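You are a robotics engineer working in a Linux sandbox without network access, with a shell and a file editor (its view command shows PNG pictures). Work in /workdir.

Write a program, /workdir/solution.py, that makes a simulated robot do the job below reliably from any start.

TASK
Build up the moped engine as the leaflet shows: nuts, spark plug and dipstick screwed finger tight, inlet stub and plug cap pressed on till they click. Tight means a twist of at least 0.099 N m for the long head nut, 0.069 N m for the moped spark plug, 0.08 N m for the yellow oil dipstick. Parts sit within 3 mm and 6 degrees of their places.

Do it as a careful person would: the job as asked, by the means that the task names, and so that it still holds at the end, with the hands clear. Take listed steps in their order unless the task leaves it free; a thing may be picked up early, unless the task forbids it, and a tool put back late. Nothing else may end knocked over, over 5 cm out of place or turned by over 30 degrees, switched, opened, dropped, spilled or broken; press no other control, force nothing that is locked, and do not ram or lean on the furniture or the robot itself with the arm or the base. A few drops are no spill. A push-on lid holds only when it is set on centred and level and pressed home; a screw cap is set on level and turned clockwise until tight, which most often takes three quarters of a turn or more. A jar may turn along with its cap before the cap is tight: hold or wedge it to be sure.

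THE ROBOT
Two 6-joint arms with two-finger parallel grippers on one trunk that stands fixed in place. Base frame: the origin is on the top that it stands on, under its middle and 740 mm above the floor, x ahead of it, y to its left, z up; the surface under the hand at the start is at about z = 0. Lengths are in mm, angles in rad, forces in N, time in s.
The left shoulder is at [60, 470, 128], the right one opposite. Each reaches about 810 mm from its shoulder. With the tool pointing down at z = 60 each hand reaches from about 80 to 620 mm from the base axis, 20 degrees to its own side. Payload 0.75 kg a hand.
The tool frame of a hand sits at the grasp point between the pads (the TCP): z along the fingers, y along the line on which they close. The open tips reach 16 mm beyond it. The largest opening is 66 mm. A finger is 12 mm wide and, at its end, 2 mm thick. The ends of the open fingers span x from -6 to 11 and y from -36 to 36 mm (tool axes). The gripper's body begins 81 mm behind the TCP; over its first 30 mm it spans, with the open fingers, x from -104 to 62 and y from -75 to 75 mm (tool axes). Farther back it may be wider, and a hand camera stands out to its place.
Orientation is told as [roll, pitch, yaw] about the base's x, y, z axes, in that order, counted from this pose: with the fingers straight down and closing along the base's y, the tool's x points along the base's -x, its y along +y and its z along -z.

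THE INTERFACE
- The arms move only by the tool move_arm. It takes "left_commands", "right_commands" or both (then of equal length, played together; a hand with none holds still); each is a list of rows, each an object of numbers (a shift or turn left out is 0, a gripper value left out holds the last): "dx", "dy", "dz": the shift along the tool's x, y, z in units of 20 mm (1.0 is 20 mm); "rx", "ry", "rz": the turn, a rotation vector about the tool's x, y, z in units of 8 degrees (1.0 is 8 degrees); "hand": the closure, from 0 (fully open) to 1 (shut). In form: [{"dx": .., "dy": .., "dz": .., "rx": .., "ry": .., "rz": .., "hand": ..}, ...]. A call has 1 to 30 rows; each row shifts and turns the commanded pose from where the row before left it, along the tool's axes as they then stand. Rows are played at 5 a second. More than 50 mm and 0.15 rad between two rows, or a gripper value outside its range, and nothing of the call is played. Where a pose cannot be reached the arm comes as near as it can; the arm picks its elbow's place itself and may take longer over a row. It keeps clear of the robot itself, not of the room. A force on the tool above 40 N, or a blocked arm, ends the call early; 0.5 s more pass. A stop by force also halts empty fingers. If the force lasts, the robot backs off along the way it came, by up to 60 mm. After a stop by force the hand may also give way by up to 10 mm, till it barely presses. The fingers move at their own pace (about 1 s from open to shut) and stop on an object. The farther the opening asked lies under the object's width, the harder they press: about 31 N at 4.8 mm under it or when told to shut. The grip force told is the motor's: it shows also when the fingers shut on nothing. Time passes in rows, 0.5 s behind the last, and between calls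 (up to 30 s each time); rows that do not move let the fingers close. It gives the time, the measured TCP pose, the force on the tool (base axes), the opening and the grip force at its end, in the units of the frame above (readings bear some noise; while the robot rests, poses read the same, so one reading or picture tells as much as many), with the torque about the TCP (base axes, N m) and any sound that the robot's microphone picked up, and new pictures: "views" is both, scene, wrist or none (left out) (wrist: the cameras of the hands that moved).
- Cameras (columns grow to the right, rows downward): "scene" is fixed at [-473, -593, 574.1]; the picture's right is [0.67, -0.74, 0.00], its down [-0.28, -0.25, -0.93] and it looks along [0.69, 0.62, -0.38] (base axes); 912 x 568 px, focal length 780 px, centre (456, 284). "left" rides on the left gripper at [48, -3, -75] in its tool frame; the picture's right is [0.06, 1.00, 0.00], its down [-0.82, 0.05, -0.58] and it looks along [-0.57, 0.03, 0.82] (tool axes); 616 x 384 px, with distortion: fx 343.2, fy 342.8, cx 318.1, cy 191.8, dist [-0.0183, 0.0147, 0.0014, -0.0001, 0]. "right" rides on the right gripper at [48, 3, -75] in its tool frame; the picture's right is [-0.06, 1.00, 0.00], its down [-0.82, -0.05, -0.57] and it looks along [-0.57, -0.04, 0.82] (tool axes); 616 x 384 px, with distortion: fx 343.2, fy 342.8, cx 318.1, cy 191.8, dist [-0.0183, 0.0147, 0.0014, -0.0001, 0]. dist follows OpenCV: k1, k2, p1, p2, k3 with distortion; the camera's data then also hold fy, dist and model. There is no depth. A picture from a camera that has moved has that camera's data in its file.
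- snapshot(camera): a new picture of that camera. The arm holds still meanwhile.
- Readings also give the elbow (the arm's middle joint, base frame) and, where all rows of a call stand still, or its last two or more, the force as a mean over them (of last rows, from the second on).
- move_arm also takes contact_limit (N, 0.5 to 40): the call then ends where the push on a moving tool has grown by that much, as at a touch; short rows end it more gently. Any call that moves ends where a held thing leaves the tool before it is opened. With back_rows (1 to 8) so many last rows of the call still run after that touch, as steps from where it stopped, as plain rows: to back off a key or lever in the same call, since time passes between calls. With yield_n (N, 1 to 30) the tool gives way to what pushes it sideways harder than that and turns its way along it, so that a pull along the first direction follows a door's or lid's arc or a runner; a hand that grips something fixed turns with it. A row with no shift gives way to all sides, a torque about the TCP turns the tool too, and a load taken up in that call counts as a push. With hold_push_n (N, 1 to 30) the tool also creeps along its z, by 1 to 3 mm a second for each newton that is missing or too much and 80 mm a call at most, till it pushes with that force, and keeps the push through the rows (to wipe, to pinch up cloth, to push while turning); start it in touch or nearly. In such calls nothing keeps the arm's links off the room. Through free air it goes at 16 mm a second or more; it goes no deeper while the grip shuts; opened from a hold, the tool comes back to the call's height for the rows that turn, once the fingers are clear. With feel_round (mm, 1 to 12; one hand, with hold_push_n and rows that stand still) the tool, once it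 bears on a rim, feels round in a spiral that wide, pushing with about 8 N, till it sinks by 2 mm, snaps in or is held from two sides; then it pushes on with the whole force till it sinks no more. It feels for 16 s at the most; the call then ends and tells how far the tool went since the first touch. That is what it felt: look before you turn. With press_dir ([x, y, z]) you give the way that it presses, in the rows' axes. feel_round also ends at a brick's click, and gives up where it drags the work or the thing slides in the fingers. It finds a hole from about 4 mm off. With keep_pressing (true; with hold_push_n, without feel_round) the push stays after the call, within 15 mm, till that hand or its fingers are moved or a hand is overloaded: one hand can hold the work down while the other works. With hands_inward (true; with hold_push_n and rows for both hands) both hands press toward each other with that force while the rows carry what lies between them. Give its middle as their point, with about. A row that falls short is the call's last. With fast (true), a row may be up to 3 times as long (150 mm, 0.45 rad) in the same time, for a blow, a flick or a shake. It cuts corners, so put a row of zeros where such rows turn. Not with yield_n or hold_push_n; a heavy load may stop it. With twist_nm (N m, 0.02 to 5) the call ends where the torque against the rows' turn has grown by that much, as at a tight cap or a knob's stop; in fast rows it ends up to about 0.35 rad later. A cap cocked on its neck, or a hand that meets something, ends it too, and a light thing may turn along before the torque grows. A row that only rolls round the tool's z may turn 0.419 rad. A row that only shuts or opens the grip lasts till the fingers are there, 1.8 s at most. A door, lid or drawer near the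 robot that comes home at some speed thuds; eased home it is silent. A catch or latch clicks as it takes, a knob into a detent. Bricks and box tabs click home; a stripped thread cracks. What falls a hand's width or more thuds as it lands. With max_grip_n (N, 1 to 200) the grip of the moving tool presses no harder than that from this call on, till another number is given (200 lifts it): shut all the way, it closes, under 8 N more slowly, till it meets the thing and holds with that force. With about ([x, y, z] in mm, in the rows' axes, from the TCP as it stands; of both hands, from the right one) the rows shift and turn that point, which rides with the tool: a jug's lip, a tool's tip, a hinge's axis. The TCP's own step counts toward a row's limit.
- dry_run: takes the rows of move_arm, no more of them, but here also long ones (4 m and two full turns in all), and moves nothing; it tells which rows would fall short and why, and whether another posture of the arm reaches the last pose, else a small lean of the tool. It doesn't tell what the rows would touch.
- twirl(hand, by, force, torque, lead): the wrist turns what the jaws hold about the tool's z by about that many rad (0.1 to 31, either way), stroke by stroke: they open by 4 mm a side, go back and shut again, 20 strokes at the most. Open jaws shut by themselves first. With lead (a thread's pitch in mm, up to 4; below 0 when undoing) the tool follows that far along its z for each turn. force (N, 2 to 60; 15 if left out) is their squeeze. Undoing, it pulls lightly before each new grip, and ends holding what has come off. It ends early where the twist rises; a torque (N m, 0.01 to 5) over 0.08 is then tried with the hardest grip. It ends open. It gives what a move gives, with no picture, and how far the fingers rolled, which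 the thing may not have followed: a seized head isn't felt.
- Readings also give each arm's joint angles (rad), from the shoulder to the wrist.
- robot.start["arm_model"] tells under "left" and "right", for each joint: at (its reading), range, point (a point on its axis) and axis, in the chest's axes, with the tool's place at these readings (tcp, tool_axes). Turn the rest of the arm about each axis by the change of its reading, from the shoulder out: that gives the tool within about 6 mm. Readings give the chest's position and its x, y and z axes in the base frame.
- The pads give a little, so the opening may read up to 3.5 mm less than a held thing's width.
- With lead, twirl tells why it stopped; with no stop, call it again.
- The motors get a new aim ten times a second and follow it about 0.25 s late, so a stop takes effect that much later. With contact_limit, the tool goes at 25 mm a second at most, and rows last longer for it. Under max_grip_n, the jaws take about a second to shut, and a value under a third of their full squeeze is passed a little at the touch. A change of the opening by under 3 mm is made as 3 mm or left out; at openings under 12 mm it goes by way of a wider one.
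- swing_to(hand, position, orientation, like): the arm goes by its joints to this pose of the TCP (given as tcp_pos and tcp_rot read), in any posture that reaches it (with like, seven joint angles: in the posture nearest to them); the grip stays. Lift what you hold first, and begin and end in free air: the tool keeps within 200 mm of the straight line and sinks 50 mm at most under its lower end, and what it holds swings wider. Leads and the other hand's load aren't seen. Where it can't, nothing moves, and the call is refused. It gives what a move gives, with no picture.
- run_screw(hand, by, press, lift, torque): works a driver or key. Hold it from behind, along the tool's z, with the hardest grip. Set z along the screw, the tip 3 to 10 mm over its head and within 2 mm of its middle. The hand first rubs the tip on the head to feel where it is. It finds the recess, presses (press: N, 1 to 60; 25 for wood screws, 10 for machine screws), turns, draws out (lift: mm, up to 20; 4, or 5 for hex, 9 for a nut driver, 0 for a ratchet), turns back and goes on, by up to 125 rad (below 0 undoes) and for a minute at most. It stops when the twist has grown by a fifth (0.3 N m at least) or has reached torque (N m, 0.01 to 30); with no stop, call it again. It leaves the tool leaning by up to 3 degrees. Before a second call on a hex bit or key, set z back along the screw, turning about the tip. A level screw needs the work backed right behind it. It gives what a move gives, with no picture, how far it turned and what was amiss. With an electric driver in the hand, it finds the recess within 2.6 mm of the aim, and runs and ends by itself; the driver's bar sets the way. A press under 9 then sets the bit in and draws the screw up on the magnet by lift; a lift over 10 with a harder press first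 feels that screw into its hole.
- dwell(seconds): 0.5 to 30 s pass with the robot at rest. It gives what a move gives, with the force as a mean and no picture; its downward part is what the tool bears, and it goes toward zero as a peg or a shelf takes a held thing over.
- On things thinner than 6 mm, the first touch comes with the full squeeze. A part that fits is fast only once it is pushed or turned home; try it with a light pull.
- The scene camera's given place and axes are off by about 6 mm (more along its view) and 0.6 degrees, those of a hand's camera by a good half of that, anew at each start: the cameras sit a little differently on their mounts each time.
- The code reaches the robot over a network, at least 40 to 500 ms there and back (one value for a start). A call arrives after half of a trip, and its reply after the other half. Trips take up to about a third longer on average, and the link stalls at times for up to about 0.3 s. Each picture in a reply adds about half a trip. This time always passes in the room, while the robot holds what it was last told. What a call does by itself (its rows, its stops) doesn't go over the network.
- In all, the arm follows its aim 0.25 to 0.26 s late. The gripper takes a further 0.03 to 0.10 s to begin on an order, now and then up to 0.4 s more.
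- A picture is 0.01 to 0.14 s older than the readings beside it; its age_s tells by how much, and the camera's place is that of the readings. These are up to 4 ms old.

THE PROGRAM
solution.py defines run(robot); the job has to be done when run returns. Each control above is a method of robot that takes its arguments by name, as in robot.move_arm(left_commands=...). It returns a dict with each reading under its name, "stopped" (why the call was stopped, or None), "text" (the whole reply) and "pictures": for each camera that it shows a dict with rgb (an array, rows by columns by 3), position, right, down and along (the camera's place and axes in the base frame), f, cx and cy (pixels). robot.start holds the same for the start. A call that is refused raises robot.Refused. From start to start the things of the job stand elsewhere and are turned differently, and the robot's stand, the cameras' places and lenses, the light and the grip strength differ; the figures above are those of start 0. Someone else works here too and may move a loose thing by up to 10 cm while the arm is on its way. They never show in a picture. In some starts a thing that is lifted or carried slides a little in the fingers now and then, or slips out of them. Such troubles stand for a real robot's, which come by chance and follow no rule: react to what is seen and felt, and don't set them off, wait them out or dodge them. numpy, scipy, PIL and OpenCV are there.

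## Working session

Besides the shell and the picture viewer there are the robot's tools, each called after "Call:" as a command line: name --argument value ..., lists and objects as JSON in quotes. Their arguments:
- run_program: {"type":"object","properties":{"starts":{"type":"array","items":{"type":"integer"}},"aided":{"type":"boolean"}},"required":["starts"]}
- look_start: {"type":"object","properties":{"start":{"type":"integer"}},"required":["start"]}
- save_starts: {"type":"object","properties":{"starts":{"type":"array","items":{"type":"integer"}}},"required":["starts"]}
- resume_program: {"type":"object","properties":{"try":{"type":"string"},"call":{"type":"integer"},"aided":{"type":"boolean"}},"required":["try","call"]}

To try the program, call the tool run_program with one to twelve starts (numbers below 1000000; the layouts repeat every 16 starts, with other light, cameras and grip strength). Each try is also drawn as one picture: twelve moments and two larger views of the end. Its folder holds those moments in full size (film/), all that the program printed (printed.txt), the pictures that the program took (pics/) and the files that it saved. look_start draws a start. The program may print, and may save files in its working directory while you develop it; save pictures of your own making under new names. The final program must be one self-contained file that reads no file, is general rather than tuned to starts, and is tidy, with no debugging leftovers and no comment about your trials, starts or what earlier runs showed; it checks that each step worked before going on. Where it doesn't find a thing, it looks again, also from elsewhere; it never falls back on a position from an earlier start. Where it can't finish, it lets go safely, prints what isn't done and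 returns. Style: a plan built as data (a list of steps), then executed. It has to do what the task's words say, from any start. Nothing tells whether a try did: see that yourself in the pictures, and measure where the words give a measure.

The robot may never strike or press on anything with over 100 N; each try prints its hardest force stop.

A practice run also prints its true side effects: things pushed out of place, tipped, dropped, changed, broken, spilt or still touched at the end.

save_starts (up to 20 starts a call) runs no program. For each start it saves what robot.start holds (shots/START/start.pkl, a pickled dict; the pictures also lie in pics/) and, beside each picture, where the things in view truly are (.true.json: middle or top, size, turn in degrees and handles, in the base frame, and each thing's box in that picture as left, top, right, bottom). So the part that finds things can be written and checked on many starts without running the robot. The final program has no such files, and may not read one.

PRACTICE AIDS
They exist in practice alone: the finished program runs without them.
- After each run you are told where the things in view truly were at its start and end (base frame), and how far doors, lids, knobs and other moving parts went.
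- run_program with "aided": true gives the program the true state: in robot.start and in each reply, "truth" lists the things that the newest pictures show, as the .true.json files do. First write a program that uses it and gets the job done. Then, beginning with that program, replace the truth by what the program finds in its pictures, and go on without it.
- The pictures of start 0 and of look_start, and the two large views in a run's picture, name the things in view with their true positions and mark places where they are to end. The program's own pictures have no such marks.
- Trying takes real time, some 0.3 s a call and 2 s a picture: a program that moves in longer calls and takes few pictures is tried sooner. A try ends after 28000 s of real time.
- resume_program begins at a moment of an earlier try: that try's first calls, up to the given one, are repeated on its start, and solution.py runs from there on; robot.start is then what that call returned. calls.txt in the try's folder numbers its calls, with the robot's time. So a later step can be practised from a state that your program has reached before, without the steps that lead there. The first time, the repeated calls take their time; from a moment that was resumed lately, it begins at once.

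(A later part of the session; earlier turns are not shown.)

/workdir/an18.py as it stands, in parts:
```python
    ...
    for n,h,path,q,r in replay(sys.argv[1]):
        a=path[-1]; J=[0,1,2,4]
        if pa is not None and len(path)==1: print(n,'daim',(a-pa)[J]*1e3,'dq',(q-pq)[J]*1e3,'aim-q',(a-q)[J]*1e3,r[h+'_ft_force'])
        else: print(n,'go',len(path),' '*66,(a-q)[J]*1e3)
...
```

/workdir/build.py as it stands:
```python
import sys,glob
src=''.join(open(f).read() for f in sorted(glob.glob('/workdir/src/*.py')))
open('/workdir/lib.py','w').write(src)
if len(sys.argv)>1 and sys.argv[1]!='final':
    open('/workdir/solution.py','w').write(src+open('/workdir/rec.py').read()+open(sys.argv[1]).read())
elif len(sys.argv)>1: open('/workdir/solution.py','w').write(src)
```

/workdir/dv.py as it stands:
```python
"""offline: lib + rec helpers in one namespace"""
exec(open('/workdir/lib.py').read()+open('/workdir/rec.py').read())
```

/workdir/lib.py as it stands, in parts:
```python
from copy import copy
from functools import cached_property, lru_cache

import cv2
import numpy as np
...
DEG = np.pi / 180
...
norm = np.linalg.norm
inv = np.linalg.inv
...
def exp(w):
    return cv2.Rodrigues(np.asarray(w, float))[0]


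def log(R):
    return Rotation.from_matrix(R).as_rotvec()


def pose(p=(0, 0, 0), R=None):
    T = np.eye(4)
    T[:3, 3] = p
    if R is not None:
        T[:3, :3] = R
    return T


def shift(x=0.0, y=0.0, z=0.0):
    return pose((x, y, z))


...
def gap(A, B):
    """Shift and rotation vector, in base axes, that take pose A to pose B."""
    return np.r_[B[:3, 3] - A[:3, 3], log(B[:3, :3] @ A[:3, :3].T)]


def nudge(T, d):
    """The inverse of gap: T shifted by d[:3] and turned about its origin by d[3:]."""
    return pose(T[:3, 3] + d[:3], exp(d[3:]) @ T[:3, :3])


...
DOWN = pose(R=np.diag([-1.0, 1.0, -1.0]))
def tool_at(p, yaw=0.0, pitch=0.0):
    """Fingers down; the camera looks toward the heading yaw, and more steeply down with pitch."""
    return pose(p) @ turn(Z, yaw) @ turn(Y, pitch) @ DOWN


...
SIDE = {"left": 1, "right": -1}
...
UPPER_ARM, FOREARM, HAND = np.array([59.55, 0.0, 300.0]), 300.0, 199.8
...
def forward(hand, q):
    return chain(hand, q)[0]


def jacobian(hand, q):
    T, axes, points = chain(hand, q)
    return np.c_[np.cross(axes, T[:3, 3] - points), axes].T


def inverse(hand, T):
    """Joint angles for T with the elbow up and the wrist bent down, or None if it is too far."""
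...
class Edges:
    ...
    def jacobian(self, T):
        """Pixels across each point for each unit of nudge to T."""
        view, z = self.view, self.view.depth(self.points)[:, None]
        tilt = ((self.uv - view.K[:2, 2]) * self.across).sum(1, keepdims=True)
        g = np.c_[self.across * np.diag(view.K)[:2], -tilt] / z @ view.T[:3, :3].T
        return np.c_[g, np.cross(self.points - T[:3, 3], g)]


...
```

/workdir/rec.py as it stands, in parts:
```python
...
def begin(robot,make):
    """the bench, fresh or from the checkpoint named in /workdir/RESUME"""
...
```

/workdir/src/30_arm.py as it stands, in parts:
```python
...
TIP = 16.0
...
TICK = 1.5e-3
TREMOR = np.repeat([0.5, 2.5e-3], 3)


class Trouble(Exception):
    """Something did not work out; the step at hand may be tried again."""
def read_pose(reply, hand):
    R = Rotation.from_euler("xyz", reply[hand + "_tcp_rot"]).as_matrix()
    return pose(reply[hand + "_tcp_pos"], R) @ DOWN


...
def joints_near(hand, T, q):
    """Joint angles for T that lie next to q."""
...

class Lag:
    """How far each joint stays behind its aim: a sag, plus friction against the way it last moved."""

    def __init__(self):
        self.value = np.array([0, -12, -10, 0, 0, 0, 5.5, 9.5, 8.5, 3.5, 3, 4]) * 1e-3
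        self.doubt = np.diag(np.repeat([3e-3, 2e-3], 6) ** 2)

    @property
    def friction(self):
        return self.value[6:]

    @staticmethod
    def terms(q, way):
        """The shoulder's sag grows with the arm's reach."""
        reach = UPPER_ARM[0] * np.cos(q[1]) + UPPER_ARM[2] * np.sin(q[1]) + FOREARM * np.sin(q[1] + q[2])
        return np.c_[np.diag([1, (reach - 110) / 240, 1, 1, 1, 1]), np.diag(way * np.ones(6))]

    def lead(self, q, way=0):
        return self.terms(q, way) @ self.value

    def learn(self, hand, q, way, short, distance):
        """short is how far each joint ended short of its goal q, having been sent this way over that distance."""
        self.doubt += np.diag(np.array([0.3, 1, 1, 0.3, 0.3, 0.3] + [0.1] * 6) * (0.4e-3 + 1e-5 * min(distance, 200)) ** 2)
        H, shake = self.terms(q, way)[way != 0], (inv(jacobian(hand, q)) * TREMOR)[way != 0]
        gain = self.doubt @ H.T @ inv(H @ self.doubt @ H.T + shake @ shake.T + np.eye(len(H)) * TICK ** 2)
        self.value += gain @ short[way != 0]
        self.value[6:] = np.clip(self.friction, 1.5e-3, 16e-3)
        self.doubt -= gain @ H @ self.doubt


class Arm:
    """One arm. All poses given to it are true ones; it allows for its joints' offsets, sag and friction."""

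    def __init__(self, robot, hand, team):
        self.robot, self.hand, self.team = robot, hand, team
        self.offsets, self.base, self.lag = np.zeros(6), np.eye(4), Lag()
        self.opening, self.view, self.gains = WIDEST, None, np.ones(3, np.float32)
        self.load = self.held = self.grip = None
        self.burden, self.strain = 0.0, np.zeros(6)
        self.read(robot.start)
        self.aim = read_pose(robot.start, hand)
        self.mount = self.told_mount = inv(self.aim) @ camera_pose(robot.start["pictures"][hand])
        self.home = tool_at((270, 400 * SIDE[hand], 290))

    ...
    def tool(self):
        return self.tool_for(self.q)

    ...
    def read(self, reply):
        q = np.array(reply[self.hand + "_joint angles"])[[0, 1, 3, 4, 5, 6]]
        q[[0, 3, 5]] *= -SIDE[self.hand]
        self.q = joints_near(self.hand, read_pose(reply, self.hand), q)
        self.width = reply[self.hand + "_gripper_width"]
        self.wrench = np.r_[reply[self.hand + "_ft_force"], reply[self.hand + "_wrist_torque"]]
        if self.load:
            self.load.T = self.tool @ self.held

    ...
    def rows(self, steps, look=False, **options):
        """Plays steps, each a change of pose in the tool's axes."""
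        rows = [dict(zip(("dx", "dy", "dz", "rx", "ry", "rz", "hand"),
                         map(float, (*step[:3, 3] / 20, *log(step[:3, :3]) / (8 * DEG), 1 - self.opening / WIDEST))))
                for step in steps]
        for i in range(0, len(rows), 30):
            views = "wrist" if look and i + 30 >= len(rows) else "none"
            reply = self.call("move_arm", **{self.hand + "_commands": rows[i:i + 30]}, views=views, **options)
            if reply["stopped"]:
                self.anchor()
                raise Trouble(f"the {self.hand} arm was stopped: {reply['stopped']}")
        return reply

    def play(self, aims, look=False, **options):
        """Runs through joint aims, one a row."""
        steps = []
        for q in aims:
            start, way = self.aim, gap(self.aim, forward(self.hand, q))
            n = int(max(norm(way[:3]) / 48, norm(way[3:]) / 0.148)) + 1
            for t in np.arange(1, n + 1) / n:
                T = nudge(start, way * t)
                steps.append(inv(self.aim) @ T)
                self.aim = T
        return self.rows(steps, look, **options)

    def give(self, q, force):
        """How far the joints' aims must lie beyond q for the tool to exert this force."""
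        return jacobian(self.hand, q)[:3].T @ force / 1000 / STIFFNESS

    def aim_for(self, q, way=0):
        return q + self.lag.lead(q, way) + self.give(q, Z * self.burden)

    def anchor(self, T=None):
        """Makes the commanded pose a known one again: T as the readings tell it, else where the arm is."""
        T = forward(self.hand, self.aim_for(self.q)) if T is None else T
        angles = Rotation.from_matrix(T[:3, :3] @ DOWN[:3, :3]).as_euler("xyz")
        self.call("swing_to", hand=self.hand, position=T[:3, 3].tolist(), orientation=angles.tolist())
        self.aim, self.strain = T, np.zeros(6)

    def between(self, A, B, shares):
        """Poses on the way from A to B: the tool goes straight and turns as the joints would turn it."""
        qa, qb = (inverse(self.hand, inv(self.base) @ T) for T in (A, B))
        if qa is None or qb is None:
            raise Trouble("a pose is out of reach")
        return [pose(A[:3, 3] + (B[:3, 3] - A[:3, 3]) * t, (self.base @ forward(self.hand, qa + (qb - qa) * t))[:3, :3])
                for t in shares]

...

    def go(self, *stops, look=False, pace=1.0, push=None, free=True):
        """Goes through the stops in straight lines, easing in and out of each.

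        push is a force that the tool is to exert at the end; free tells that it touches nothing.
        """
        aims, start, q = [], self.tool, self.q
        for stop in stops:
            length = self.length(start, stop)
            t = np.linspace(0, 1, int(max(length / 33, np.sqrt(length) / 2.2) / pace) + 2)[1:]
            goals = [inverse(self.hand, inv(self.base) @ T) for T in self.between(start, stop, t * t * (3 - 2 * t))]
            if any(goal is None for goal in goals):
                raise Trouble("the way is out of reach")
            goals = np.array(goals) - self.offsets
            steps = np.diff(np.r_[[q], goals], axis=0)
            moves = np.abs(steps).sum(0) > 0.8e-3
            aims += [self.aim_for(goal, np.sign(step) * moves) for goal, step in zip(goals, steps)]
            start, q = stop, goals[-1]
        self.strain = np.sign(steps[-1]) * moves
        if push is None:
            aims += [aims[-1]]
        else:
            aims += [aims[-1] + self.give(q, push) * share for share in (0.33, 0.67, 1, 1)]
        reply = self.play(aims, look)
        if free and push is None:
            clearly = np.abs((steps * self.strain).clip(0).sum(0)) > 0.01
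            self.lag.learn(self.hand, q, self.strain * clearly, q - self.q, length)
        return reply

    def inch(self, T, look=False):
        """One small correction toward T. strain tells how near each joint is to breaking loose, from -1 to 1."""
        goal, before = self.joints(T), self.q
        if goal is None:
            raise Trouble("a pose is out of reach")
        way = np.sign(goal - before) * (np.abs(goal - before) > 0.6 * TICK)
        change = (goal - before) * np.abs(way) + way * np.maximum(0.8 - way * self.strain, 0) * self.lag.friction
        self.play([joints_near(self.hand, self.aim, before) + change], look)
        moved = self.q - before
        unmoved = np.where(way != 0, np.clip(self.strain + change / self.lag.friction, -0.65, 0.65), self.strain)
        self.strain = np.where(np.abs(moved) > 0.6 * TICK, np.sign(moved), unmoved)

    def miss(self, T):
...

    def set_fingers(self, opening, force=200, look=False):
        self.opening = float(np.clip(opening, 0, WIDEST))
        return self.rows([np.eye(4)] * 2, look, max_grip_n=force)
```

```bash
cd /workdir && python3 - <<'E'
p='/workdir/src/30_arm.py'; s=open(p).read()
old=s[s.index('class Lag:'):s.index('class Arm:')]
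new='''class Lag:
    """A Kalman filter for how far the joints stay behind their aims.

    Its state is each joint's sag and friction, and a wander of the whole aim that changes as the aim travels.
    """

    def __init__(self, hand):
        self.hand = hand
        self.value = np.r_[0, -14, -9, 0, 0, 0, 5, 11, 9, 3.5, 3, 4, np.zeros(6)] * 1e-3
        self.doubt = np.diag(np.r_[[3e-3] * 6, [1.5e-3] * 6, WANDER] ** 2)

    @property
    def friction(self):
        return self.value[6:12]

    def terms(self, q, way):
        """The shoulder's sag grows with the arm's reach."""
        reach = UPPER_ARM[0] * np.cos(q[1]) + UPPER_ARM[2] * np.sin(q[1]) + FOREARM * np.sin(q[1] + q[2])
        return np.c_[np.diag([1, (reach - 110) / 240, 1, 1, 1, 1]), np.diag(way * np.ones(6)), -inv(jacobian(self.hand, q))]

    def lead(self, q, way=0):
        return self.terms(q, way) @ self.value

    def travel(self, distance):
        keep = np.r_[np.ones(12), np.full(6, np.exp(-distance / WANDER_LENGTH))]
        drift = np.array([0.3, 1, 1, 0.3, 0.3, 0.3] + [0.1] * 6) * 1e-4
        self.value *= keep
        self.doubt *= np.outer(keep, keep)
        self.doubt += np.diag(np.r_[drift ** 2 * distance, WANDER ** 2 * (1 - keep[12:] ** 2)])

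    def learn(self, q, ahead, moved):
        """Takes note that the joints have moved so far, to q, and that their aims lie so far ahead."""
        strain = (ahead - self.lead(q)) / self.friction
        slid = (np.abs(strain) > 1) | (np.abs(moved) > 0.7 * TICK) & (strain * np.sign(moved) > 0.2)
        H = self.terms(q, np.sign(strain))[slid]
        gain = self.doubt @ H.T @ inv(H @ self.doubt @ H.T + np.eye(len(H)) * TICK ** 2)
        self.value += gain @ (ahead[slid] - H @ self.value)
        self.value[6:12] = np.clip(self.friction, 1.5e-3, 16e-3)
        self.doubt -= gain @ H @ self.doubt


'''
s=s.replace(old,new)
s=s.replace("TREMOR = np.repeat([0.5, 2.5e-3], 3)\n","WANDER, WANDER_LENGTH = np.repeat([1.0, 3.5e-3], 3), 20.0\n").replace("np.eye(4), Lag()","np.eye(4), Lag(hand)")
s=s.replace("        self.burden, self.strain = 0.0, np.zeros(6)\n","        self.burden = 0.0\n")
s=s.replace("        self.aim, self.strain = T, np.zeros(6)\n","        self.aim = T\n        self.lag.travel(WANDER_LENGTH)\n")
old=s[s.index("    def play("):s.index("    def give(")]
new='''    def play(self, aims, look=False, free=False, **options):
        """Runs through joint aims, one a row; free tells that the tool touches nothing."""
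        steps, before = [], self.q
        for q in aims:
            start, way = self.aim, gap(self.aim, forward(self.hand, q))
            n = int(max(norm(way[:3]) / 48, norm(way[3:]) / 0.148)) + 1
            for t in np.arange(1, n + 1) / n:
                T = nudge(start, way * t)
                steps.append(inv(self.aim) @ T)
                self.aim = T
        reply = self.rows(steps, look, **options)
        if free:
            self.lag.learn(self.q, aims[-1] - self.q - self.give(self.q, Z * self.burden), self.q - before)
        return reply

'''
s=s.replace(old,new)
s=s.replace('''                for step in steps]
        for i in''','''                for step in steps]
        self.lag.travel(sum(norm(step[:3, 3]) + 100 * norm(log(step[:3, :3])) for step in steps))
        for i in''')
old=s[s.index("    def go("):s.index("    def set_fingers")]
new='''    def go(self, *stops, look=False, pace=1.0, push=None, free=True):
        """Goes through the stops in straight lines, easing in and out of each.

        push is a force that the tool is to exert at the end; free tells that it touches nothing.
        """
        aims, start, q, lag = [], self.tool, self.q, self.lag
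        for stop in stops:
            length = self.length(start, stop)
            t = np.linspace(0, 1, int(max(length / 33, np.sqrt(length) / 2.2) / pace) + 2)[1:]
            goals = [inverse(self.hand, inv(self.base) @ T) for T in self.between(start, stop, t * t * (3 - 2 * t))]
            if any(goal is None for goal in goals):
                raise Trouble("the way is out of reach")
            goals = np.array(goals) - self.offsets
            steps = np.diff(np.r_[[q], goals], axis=0)
            moves = np.abs(steps).sum(0) > TICK
            lag.value[12:] *= np.exp(-length / WANDER_LENGTH)
            aims += [self.aim_for(goal, np.sign(step) * moves) for goal, step in zip(goals, steps)]
            start, q = stop, goals[-1]
        if push is not None:
            aims += [aims[-1] + self.give(q, push) * share for share in (0.33, 0.67, 1)]
        return self.play(aims + aims[-1:], look, free and push is None)

    def miss(self, T):
        """The gap to pose T of the tool's nose: the underside of its load, or else its fingertips."""
        nose = pose(self.held[:3, 3] if self.load else Z * TIP)
        return gap(self.tool @ nose, T @ nose)

    def inch(self, T, look=False, free=True):
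        """One small correction toward T. Turning a joint back costs accuracy, so others stand in where they can."""
        weights, q = np.array([1, 1, 0.45, 45, 45, 45]), self.q
        J = jacobian(self.hand, q + self.offsets)
        J[:3] += np.cross(J[3:].T, self.tool[:3, :3] @ (self.held[:3, 3] if self.load else Z * TIP)).T
        aim, error, options = joints_near(self.hand, self.aim, q), self.miss(T) * weights, []
        middle, levers = self.aim_for(q), norm(J[:3], axis=0) + 100
        for used in product((0, 1), repeat=6):
            A = J * weights[:, None] * used
            change = np.linalg.solve(A.T @ A + 100 * np.eye(6), A.T @ error)
            aims = np.where(used, middle + change + np.sign(change) * self.lag.friction, aim)
            options.append((norm(A @ change - error) ** 2 + 0.05 * norm((aims - aim) * levers), used, aims))
        return self.play([min(options)[2]] * 2, look, free)

    def settle(self, T, within=0.5, tries=4):
        """Corrects the tool's pose until its nose is that near to where it should be."""
        for _ in range(tries):
            if norm(self.miss(T) * (1, 1, 0.3, 30, 30, 30)) < within:
                break
            self.inch(T)

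'''
s=s.replace(old,new)
open(p,'w').write(s)
p='/workdir/src/10_geom.py'; s=open(p).read()
s=s.replace("from functools import cached_property, lru_cache\n","from functools import cached_property, lru_cache\nfrom itertools import product\n"); open(p,'w').write(s)
E
python3 build.py; cat > an20.py <<'E'
exec(open('lib.py').read())
np.set_printoptions(suppress=True,precision=2,linewidth=200)
class Fake:
    def __init__(s,seed,L=18):
        s.rng=np.random.default_rng(seed); s.L=L; s.cmd={h:tool_at((270,400*SIDE[h],290)) for h in SIDE}; s.q={h:inverse(h,s.cmd[h]) for h in SIDE}; s.n={h:np.zeros(6) for h in SIDE}
        s.f=np.array([5,11,9,3.5,3,4])*1e-3*s.rng.uniform(.75,1.25,6); s.sag=np.array([0,-14,-9,0,0,0])*1e-3+s.rng.normal(0,2e-3,6)
        s.start=s.reply(); s.start['pictures']={h:dict(position=[0,0,0],along=[0,0,1.],right=[1.,0,0]) for h in SIDE}
    def reply(s):
        r={'stopped':None}
        for h in SIDE:
            q=np.round(s.q[h]/1.534e-3)*1.534e-3; T=forward(h,q); j=q.copy(); j[[0,3,5]]*=-SIDE[h]
            r[h+'_joint angles']=np.insert(j,2,0); r[h+'_tcp_pos']=T[:3,3]+s.rng.normal(0,.15,3); r[h+'_tcp_rot']=Rotation.from_matrix(T[:3,:3]@DOWN[:3,:3]).as_euler('xyz')+s.rng.normal(0,7e-4,3)
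            r[h+'_gripper_width']=30; r[h+'_ft_force']=r[h+'_wrist_torque']=[0,0,0]
        return r
    def move_arm(s,views=None,**kw):
        for h in SIDE:
            for row in kw.get(h+'_commands',()):
                d=20*np.array([row[k] for k in('dx','dy','dz')]); w=8*DEG*np.array([row[k] for k in('rx','ry','rz')])
                s.cmd[h]=s.cmd[h]@pose(d,exp(w)); k=np.exp(-(norm(d)+60*norm(w))/s.L)
                s.n[h]=s.n[h]*k+s.rng.normal(0,1,6)*np.repeat([1,3.5e-3],3)*np.sqrt(1-k*k)
                a=inverse(h,nudge(s.cmd[h],s.n[h])); q=s.q[h]
                reach=UPPER_ARM[0]*np.cos(q[1])+UPPER_ARM[2]*np.sin(q[1])+FOREARM*np.sin(q[1]+q[2])
                a=a-s.sag*[1,(reach-60)/290,1,1,1,1]; s.q[h]=np.clip(q,a-s.f,a+s.f)
        return s.reply()
def trial(seed):
    r=Fake(seed); team={}; team['left']=arm=Arm(r,'left',team); rng=r.rng; out=[]
    for p in [(320,70,235),(267,130,235),(330,200,235),(200,100,60)]*3:
        T=tool_at(p,-1+rng.uniform(-1,1)); true=lambda U:gap(forward('left',r.q['left'])@shift(z=TIP),U@shift(z=TIP))
        arm.go(shift(*rng.uniform(-30,10,1),*rng.uniform(0,30,1),15)@T); arm.go(T); e=[true(T)]
        arm.settle(T,.4); e.append(true(T))
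        for i in (1,2,3,4):
            U=T@shift(z=1.5*i); arm.inch(U); e.append(true(U))
        U=T@shift(z=12); arm.go(U); e.append(true(U))
        out.append(e)
    return out
E=np.concatenate([trial(s) for s in range(8)])
print('lateral rms/axis',np.sqrt((E[...,:2]**2).mean((0,2)))); print('lateral 95%',np.percentile(norm(E[...,:2],axis=-1),95,axis=0)); print('z mean',E[...,2].mean(0),'rms',np.sqrt((E[...,2]**2).mean(0))); print('rot deg',np.sqrt((E[...,3:]**2).sum(-1).mean(0))/DEG)
E
python3 an20.py
```

```text
lateral rms/axis [1.09 0.4  0.52 0.61 0.62 0.59 0.99]
lateral 95% [2.62 1.   1.54 1.45 1.42 1.57 2.29]
z mean [-0.32 -0.01 -0.42 -0.34 -0.1  -0.08 -0.08] rms [1.26 0.63 0.96 0.99 1.08 0.94 1.41]
rot deg [0.37 0.47 0.57 0.72 0.85 0.89 0.35]
```

```bash
cd /workdir && cat > exp/e8.py <<'E'
def run(robot):
    b,resumed=begin(robot,Bench)
    for arm in b.arms.values(): arm.anchor(arm.home)
    rng=np.random.default_rng(0)
    fmt=lambda e:' '.join(f'{norm(x[:2]):.1f}/{x[2]:.1f}' for x in e)
    for hand,spots in (('left',[(320,70,250),(267,130,250),(330,200,250)]*2+[(120,-80,70),(100,100,70)]),('right',[(295,-41,200),(225,-230,110)]*2)):
        arm=b.arms[hand]
        for p in spots:
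            T=tool_at(p,-SIDE[hand]*1.0+rng.uniform(-1,1))
            if p[2]<100: arm.go(tool_at((110,100,260),-1.3),tool_at((130,0,150),-1.3))
            elif hand=='right': arm.go(tool_at((250,-150,260),1))
            arm.go(shift(*rng.uniform(-30,10,1),SIDE[hand]*rng.uniform(0,30),15)@T)
            arm.go(T); e=[arm.miss(T)]
            for i in range(4):
                if norm(e[-1]*(1,1,.3,30,30,30))<.5: break
                arm.inch(T); e.append(arm.miss(T))
            d=[]
            for i in range(1,6):
                U=T@shift(z=i*1.5); arm.inch(U); d.append(arm.miss(U))
            print(hand[0],p,'settle',fmt(e),' | down',fmt(d),f'{norm(d[-1][3:])/DEG:.1f}')
        arm.go(tool_at((150,100*SIDE[hand],280)),arm.home); print(arm.lag.value[:12]*1e3)
E
python3 build.py exp/e8.py
```

```text
(no output)
```

Call:
run_program --starts '[1]'

```text
start 1: the program ran to its end; ended at 196 s after 136 calls; force stops 0; side effects: none; picture: runs/023_start1/film.png
truly, at the start (base frame, mm): green base gasket middle [349.0, 432.0, 25.0], turned -84.0 degrees; cylinder barrel middle [150.0, 224.0, 35.0], turned 47.0 degrees; copper head gasket middle [458.0, 443.0, 25.0], turned -84.0 degrees; cylinder head middle [324.0, 265.0, 18.0], turned -65.0 degrees; thick head washer middle [225.0, -152.0, 22.0], turned -90.0 degrees; thick head washer middle [225.0, -192.0, 22.0], turned -90.0 degrees; thick head washer middle [225.0, -232.0, 22.0], turned -90.0 degrees; thick head washer middle [225.0, -272.0, 22.0], turned -90.0 degrees; reed valve block middle [134.0, -90.0, 23.0], turned 28.0 degrees; long head nut middle [146.0, 121.0, 7.0], turned 104.0 degrees; long head nut middle [125.0, 57.0, 7.0], turned 137.0 degrees; long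 head nut middle [315.0, -317.0, 19.0], turned 85.0 degrees; long head nut middle [154.0, -13.0, 7.0], turned -129.0 degrees; black inlet stub middle [172.0, -244.0, 16.0], turned -81.0 degrees; yellow oil dipstick middle [406.0, -79.0, 24.0], turned -9.0 degrees; moped spark plug middle [381.0, -240.0, 64.0], turned -90.0 degrees
truly, at the end (base frame, mm): green base gasket middle [349.0, 432.0, 25.0], turned -84.0 degrees; cylinder barrel middle [150.0, 224.0, 35.0], turned 47.0 degrees; copper head gasket middle [458.0, 443.0, 25.0], turned -84.0 degrees; cylinder head middle [324.0, 265.0, 18.0], turned -65.0 degrees; thick head washer middle [225.0, -152.0, 22.0], turned -90.0 degrees; thick head washer middle [225.0, -192.0, 22.0], turned -90.0 degrees; thick head washer middle [225.0, -232.0, 22.0], turned -90.0 degrees; thick head washer middle [225.0, -272.0, 22.0], turned -90.0 degrees; reed valve block middle [134.0, -90.0, 23.0], turned 28.0 degrees; long head nut middle [146.0, 121.0, 7.0], turned 104.0 degrees; long head nut middle [125.0, 57.0, 7.0], turned 137.0 degrees; long head nut middle [315.0, -317.0, 19.0], turned 85.0 degrees; long head nut middle [154.0, -13.0, 7.0], turned -129.0 degrees; black inlet stub middle [172.0, -244.0, 16.0], turned -81.0 degrees; yellow oil dipstick middle [406.0, -79.0, 24.0], turned -9.0 degrees; moped spark plug middle [381.0, -240.0, 64.0], turned -90.0 degrees
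l (320, 70, 250) settle 0.5/-0.5 2.1/-0.3 0.4/-0.4  | down 0.4/-1.8 0.4/-0.8 0.7/-0.6 0.3/-0.1 2.9/-0.9 0.9
l (267, 130, 250) settle 1.0/1.1 0.6/0.7 0.4/-0.0  | down 0.7/-1.3 0.4/-1.0 0.6/0.2 0.3/-0.1 0.7/0.2 0.2
l (330, 200, 250) settle 1.0/0.6 1.2/2.7 2.0/-0.3 0.6/-0.7 0.7/-0.7  | down 1.2/-0.2 0.7/-1.4 1.0/-1.2 0.2/1.4 0.2/-0.0 0.6
l (320, 70, 250) settle 1.3/2.2 0.4/1.8 0.5/0.1 0.9/-0.1 0.9/-0.6  | down 0.5/-2.1 1.4/0.5 0.7/-0.9 0.9/-2.5 0.6/2.6 0.7
l (267, 130, 250) settle 1.8/1.2 0.5/0.3 0.7/-0.6 1.2/-0.7 1.6/-0.8  | down 1.1/-1.2 1.2/1.9 0.6/0.5 1.3/-0.5 1.3/-0.5 0.9
l (330, 200, 250) settle 1.9/-0.0 0.5/1.3 1.3/1.9 1.0/0.2 0.7/-0.7  | down 0.7/-2.2 1.0/1.9 0.6/1.1 0.6/-0.0 0.2/-0.7 1.0
l (120, -80, 70) settle 0.6/-3.3 0.9/0.6 1.0/1.7 0.8/1.9 1.0/1.5  | down 0.6/-1.8 2.3/-2.9 1.0/-0.7 4.1/-0.8 0.5/-1.1 1.0
l (100, 100, 70) settle 1.0/-0.6 1.2/-0.4 0.5/0.3 0.6/0.3 0.3/0.2  | down 0.9/-1.2 0.6/-0.6 0.7/0.3 0.1/-0.1 0.4/0.4 0.2
[ -0.16 -12.91 -12.74  -0.52   0.43  -0.15   5.11  11.21   8.3    3.01   3.82   4.96]
r (295, -41, 200) settle 1.0/-0.4 0.6/-0.0 1.6/0.1 0.6/-0.0 2.1/0.1  | down 0.7/-0.7 1.9/-1.3 0.6/-0.0 1.0/0.5 1.5/-1.0 1.2
r (225, -230, 110) settle 1.2/0.7 1.9/0.5 0.9/0.3 0.9/0.6 0.8/0.7  | down 1.8/-0.9 1.7/2.3 1.5/1.3 0.8/-0.2 0.7/0.2 0.3
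r (295, -41, 200) settle 2.1/-1.2 0.5/-1.2 0.9/-0.2 2.2/1.0 0.9/-0.3  | down 0.7/-3.0 1.9/2.4 0.7/0.7 1.4/-1.5 1.1/1.7 1.0
r (225, -230, 110) settle 0.6/1.4 0.4/0.1  | down 0.5/-0.5 1.5/-0.2 0.6/-1.8 0.3/0.7 1.5/0.6 0.8
[ -0.23 -12.2   -8.51   0.63  -1.39  -0.17   5.71   9.13   9.24   3.79   3.14   6.54]
```

```bash
cd /workdir && sed -i 's/len(path)==1: print/len(path)<=2: print/; s/J=\[0,1,2,4\]/J=[0,1,2,3,4]/; s/,r\[h+._ft_force.\])/)/; s/. .\*66/" "*84/' an18.py && python3 an18.py 023_start1 | sed -n '3,32p;88,112p'
```

```text
5 daim [   0.9    0.5    0.0   -0.0   -0.0] dq [  -0.2    3.5   -5.0   -0.7   -3.8] aim-q [   7.7  -10.3  -16.3   -4.1    3.9]
6 daim [   0.8    0.6    0.0    0.0    8.2] dq [   2.7   -1.5    2.1   -1.4    8.3] aim-q [   5.8   -8.3  -18.3   -2.6    3.7]
7 daim [  -0.0    3.1    0.0   -1.7   -0.0] dq [   0.2    0.2    0.1   -0.4   -2.4] aim-q [   5.6   -5.4  -18.4   -3.9    6.2]
8 daim [   0.0    5.6    0.0   -1.1    3.8] dq [  -0.3    2.1    5.2   -2.9   -0.8] aim-q [   5.9   -1.9  -23.6   -2.1   10.7]
9 daim [   1.1    2.5    0.0    0.0    0.0] dq [   3.1    2.5    1.8   -4.1    2.9] aim-q [   3.8   -1.9  -25.5    2.0    7.9]
10 daim [   0.0    2.7    0.0   -0.0   -7.7] dq [   0.3    6.3   -3.5   -0.2    1.2] aim-q [   3.5   -5.5  -22.0    2.2   -1.0]
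11 daim [   0.0    2.2    0.0   -5.5   -0.0] dq [  -0.9    1.1    0.5   -5.7  -11.4] aim-q [   4.4   -4.4  -22.5    2.4   10.4]
12 go 15                                                                                      [   1.8  -28.2   -0.6    0.6   -0.6]
13 go 4                                                                                      [  -4.4   -3.8  -22.9   -1.8   -1.2]
14 daim [  -0.0   -0.0   -3.2    7.6   -0.3] dq [  -0.3    2.4   -4.5    4.6   -0.7] aim-q [  -4.1   -6.2  -21.6    1.3   -0.8]
15 daim [  -0.9   -0.0   -2.0    0.0   10.5] dq [   0.3    0.2   -2.6   -1.0    5.4] aim-q [  -5.3   -6.4  -21.1    2.2    4.3]
16 daim [  -0.3    4.1    0.0    0.0   -0.0] dq [  -0.8    0.1    0.6    1.6   -4.5] aim-q [  -4.8   -2.3  -21.6    0.7    8.8]
17 daim [  -0.6    5.0   -0.0    0.0    4.1] dq [  -1.2    4.1    0.6    2.7    3.5] aim-q [  -4.2   -1.3  -22.3   -2.0    9.4]
18 daim [  -0.0    4.0    0.0   -3.6    1.8] dq [  -0.6    8.3   -2.0   -1.1    3.9] aim-q [  -3.7   -5.7  -20.2   -4.5    7.3]
19 daim [  -0.0    2.1   -0.0    0.0    2.1] dq [  -0.0    3.7   -0.8   -0.8    5.2] aim-q [  -3.6   -7.2  -19.4   -3.6    4.2]
20 daim [  11.1  -39.8   48.2   -3.4  -39.5] dq [   0.7  -18.7   30.8   -3.1  -35.3] aim-q [   6.8  -28.4   -2.0   -3.9    0.0]
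21 go 15                                                                                      [   5.0  -24.6  -15.4   -0.8    1.5]
22 go 4                                                                                      [  -2.0   -3.4   -3.5   -2.7    2.4]
23 daim [   0.0    0.0   -0.0    6.9    6.9] dq [   0.4    6.1   -0.7    0.0   10.6] aim-q [  -2.3   -9.5   -2.8    4.2   -1.3]
24 daim [  10.8  -27.3    0.0   -0.0   -7.9] dq [   5.2   -7.1   -1.1    1.0   -0.9] aim-q [   3.2  -29.7   -1.7    3.2   -8.4]
25 daim [  -0.0    0.0    1.8  -11.5   -5.8] dq [   0.6   -1.7    0.9   -5.0   -7.1] aim-q [   2.6  -28.0   -0.8   -3.3   -7.0]
26 daim [   0.0    0.0    2.2   -2.2   -2.5] dq [   0.2   -0.2    0.3   -0.0   -0.1] aim-q [   2.4  -27.7    1.1   -5.4   -9.5]
27 daim [  -0.0    0.0    7.1   -1.8   -6.5] dq [  -0.3   -4.3   12.3   -5.1  -18.9] aim-q [   2.8  -23.4   -4.1   -2.1    2.9]
28 daim [  -0.0    0.0    5.6    7.7    0.1] dq [   0.1   -0.6    1.8    4.1    5.9] aim-q [   2.7  -22.8   -0.3    1.5   -2.8]
29 daim [  -0.0    0.0    9.2   -6.5  -14.8] dq [   0.2   -0.7    6.6    0.0  -12.9] aim-q [   2.5  -22.1    2.3   -5.0   -4.7]
30 daim [  -0.0   -0.0    8.1   -1.5   -4.4] dq [   0.1    0.6   12.8   -2.0   -6.5] aim-q [   2.4  -22.7   -2.4   -4.5   -2.6]
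31 daim [  -0.0   -0.0    0.0   -0.0   -0.6] dq [   0.0    0.0    0.3   -0.0   -0.3] aim-q [   2.3  -22.7   -2.7   -4.5   -2.9]
32 go 8                                                                                      [  -5.6    6.3  -44.0    0.9   15.9]
33 go 3                                                                                      [  -6.2  -31.3   -9.4   -0.9    2.7]
34 daim [  -0.9   -5.7    4.0   -0.0   -0.0] dq [  -1.8   -1.4    0.9    1.0    6.2] aim-q [  -5.3  -35.6   -6.3   -1.9   -3.5]
90 go 4                                                                                      [  -0.8   -2.8  -12.1    0.1    1.6]
91 go 11                                                                                      [   0.3   -2.7  -21.7    5.4    3.0]
92 go 6                                                                                      [   4.6    4.2  -39.7    5.3   12.9]
93 go 4                                                                                      [   3.5   -7.4  -21.7    5.8    5.3]
94 daim [   0.0    0.6    0.0   -9.5    4.0] dq [  -0.2    4.2   -5.5    0.9    8.6] aim-q [   3.7  -11.0  -16.2   -4.5    0.7]
95 daim [  -0.0    0.0    0.0   -2.0    1.7] dq [  -0.3   -0.7    1.6   -8.8   -3.2] aim-q [   4.0  -10.3  -17.8    2.3    5.7]
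96 daim [   0.0   -0.0   -0.7    9.3    2.3] dq [   0.1    1.4   -2.6    6.0    8.3] aim-q [   4.0  -11.7  -15.9    5.6   -0.3]
97 daim [   0.0   -0.0   -0.2    0.6   -5.7] dq [  -0.4    0.4   -0.3    6.7  -10.1] aim-q [   4.3  -12.1  -15.8   -0.6    4.2]
98 daim [   0.0    3.7    0.0   -8.4    8.0] dq [   0.7    1.0    0.8   -9.1    9.9] aim-q [   3.7   -9.3  -16.6    0.1    2.3]
99 daim [   0.0    3.4    0.0    7.3   -7.7] dq [   0.7    2.2   -0.7    7.1   -7.5] aim-q [   2.9   -8.2  -15.8    0.3    2.1]
100 daim [   0.0    4.7    0.0  -10.7    8.6] dq [  -0.6    7.5   -2.8   -7.7   11.3] aim-q [   3.5  -11.0  -13.0   -2.7   -0.6]
101 daim [   2.6    1.7    0.0   -0.0   -7.4] dq [   0.5    6.3   -3.6   -0.3   -0.7] aim-q [   5.6  -15.5   -9.4   -2.4   -7.4]
102 daim [   0.8    1.8    0.0   -0.0    8.6] dq [  -0.1    0.2   -0.4    0.3   -1.8] aim-q [   6.5  -14.0   -9.0   -2.7    3.0]
103 go 7                                                                                      [   0.7  -20.3  -10.2   -2.3    6.4]
104 go 13                                                                                      [  -6.9  -18.3    5.1   -0.2   -9.2]
105 go 4                                                                                      [   5.2    2.2  -20.9   -1.8   -2.1]
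106 daim [   0.0   -0.0   -1.1   -8.6   -0.0] dq [   3.8    8.2   -9.5   -7.0    4.3] aim-q [   1.4   -6.0  -12.5   -3.4   -6.4]
107 daim [   0.0   -0.0    0.0   -4.3   14.9] dq [  -1.9    0.3   -1.0   -6.2   10.3] aim-q [   3.3   -6.3  -11.5   -1.5   -1.9]
108 daim [   2.7    0.0   -0.0    0.0   -5.0] dq [   1.1    1.1   -0.1   -1.8    0.1] aim-q [   4.9   -7.4  -11.4    0.3   -7.0]
109 daim [   2.1    0.0    0.0   -0.0   -1.7] dq [   0.4    0.6   -0.3    0.6   -3.1] aim-q [   6.6   -8.0  -11.2   -0.3   -5.6]
110 daim [  -0.0    3.3    0.0   10.6    7.8] dq [   1.9   -0.6    0.3    9.5    0.7] aim-q [   4.7   -4.1  -11.5    0.8    1.5]
111 daim [ -15.5    0.0   24.9   -4.5  -20.4] dq [  -4.9    0.8   16.4   -0.0  -17.2] aim-q [  -5.9   -4.9   -3.0   -3.6   -1.7]
112 daim [   0.0    0.0    0.0   -1.2   -7.9] dq [  -0.5   -0.0    1.8   -7.9   -9.1] aim-q [  -5.4   -4.9   -4.8    3.2   -0.5]
113 daim [   0.0    0.0    0.0    9.0   -1.8] dq [   0.2   -0.3    0.3    7.7    1.5] aim-q [  -5.5   -4.6   -5.1    4.5   -3.8]
114 daim [  -0.1    7.2    6.7    0.4  -10.0] dq [  -1.7    4.8    1.9    2.5  -10.5] aim-q [  -4.0   -2.2   -0.3    2.4   -3.3]
```

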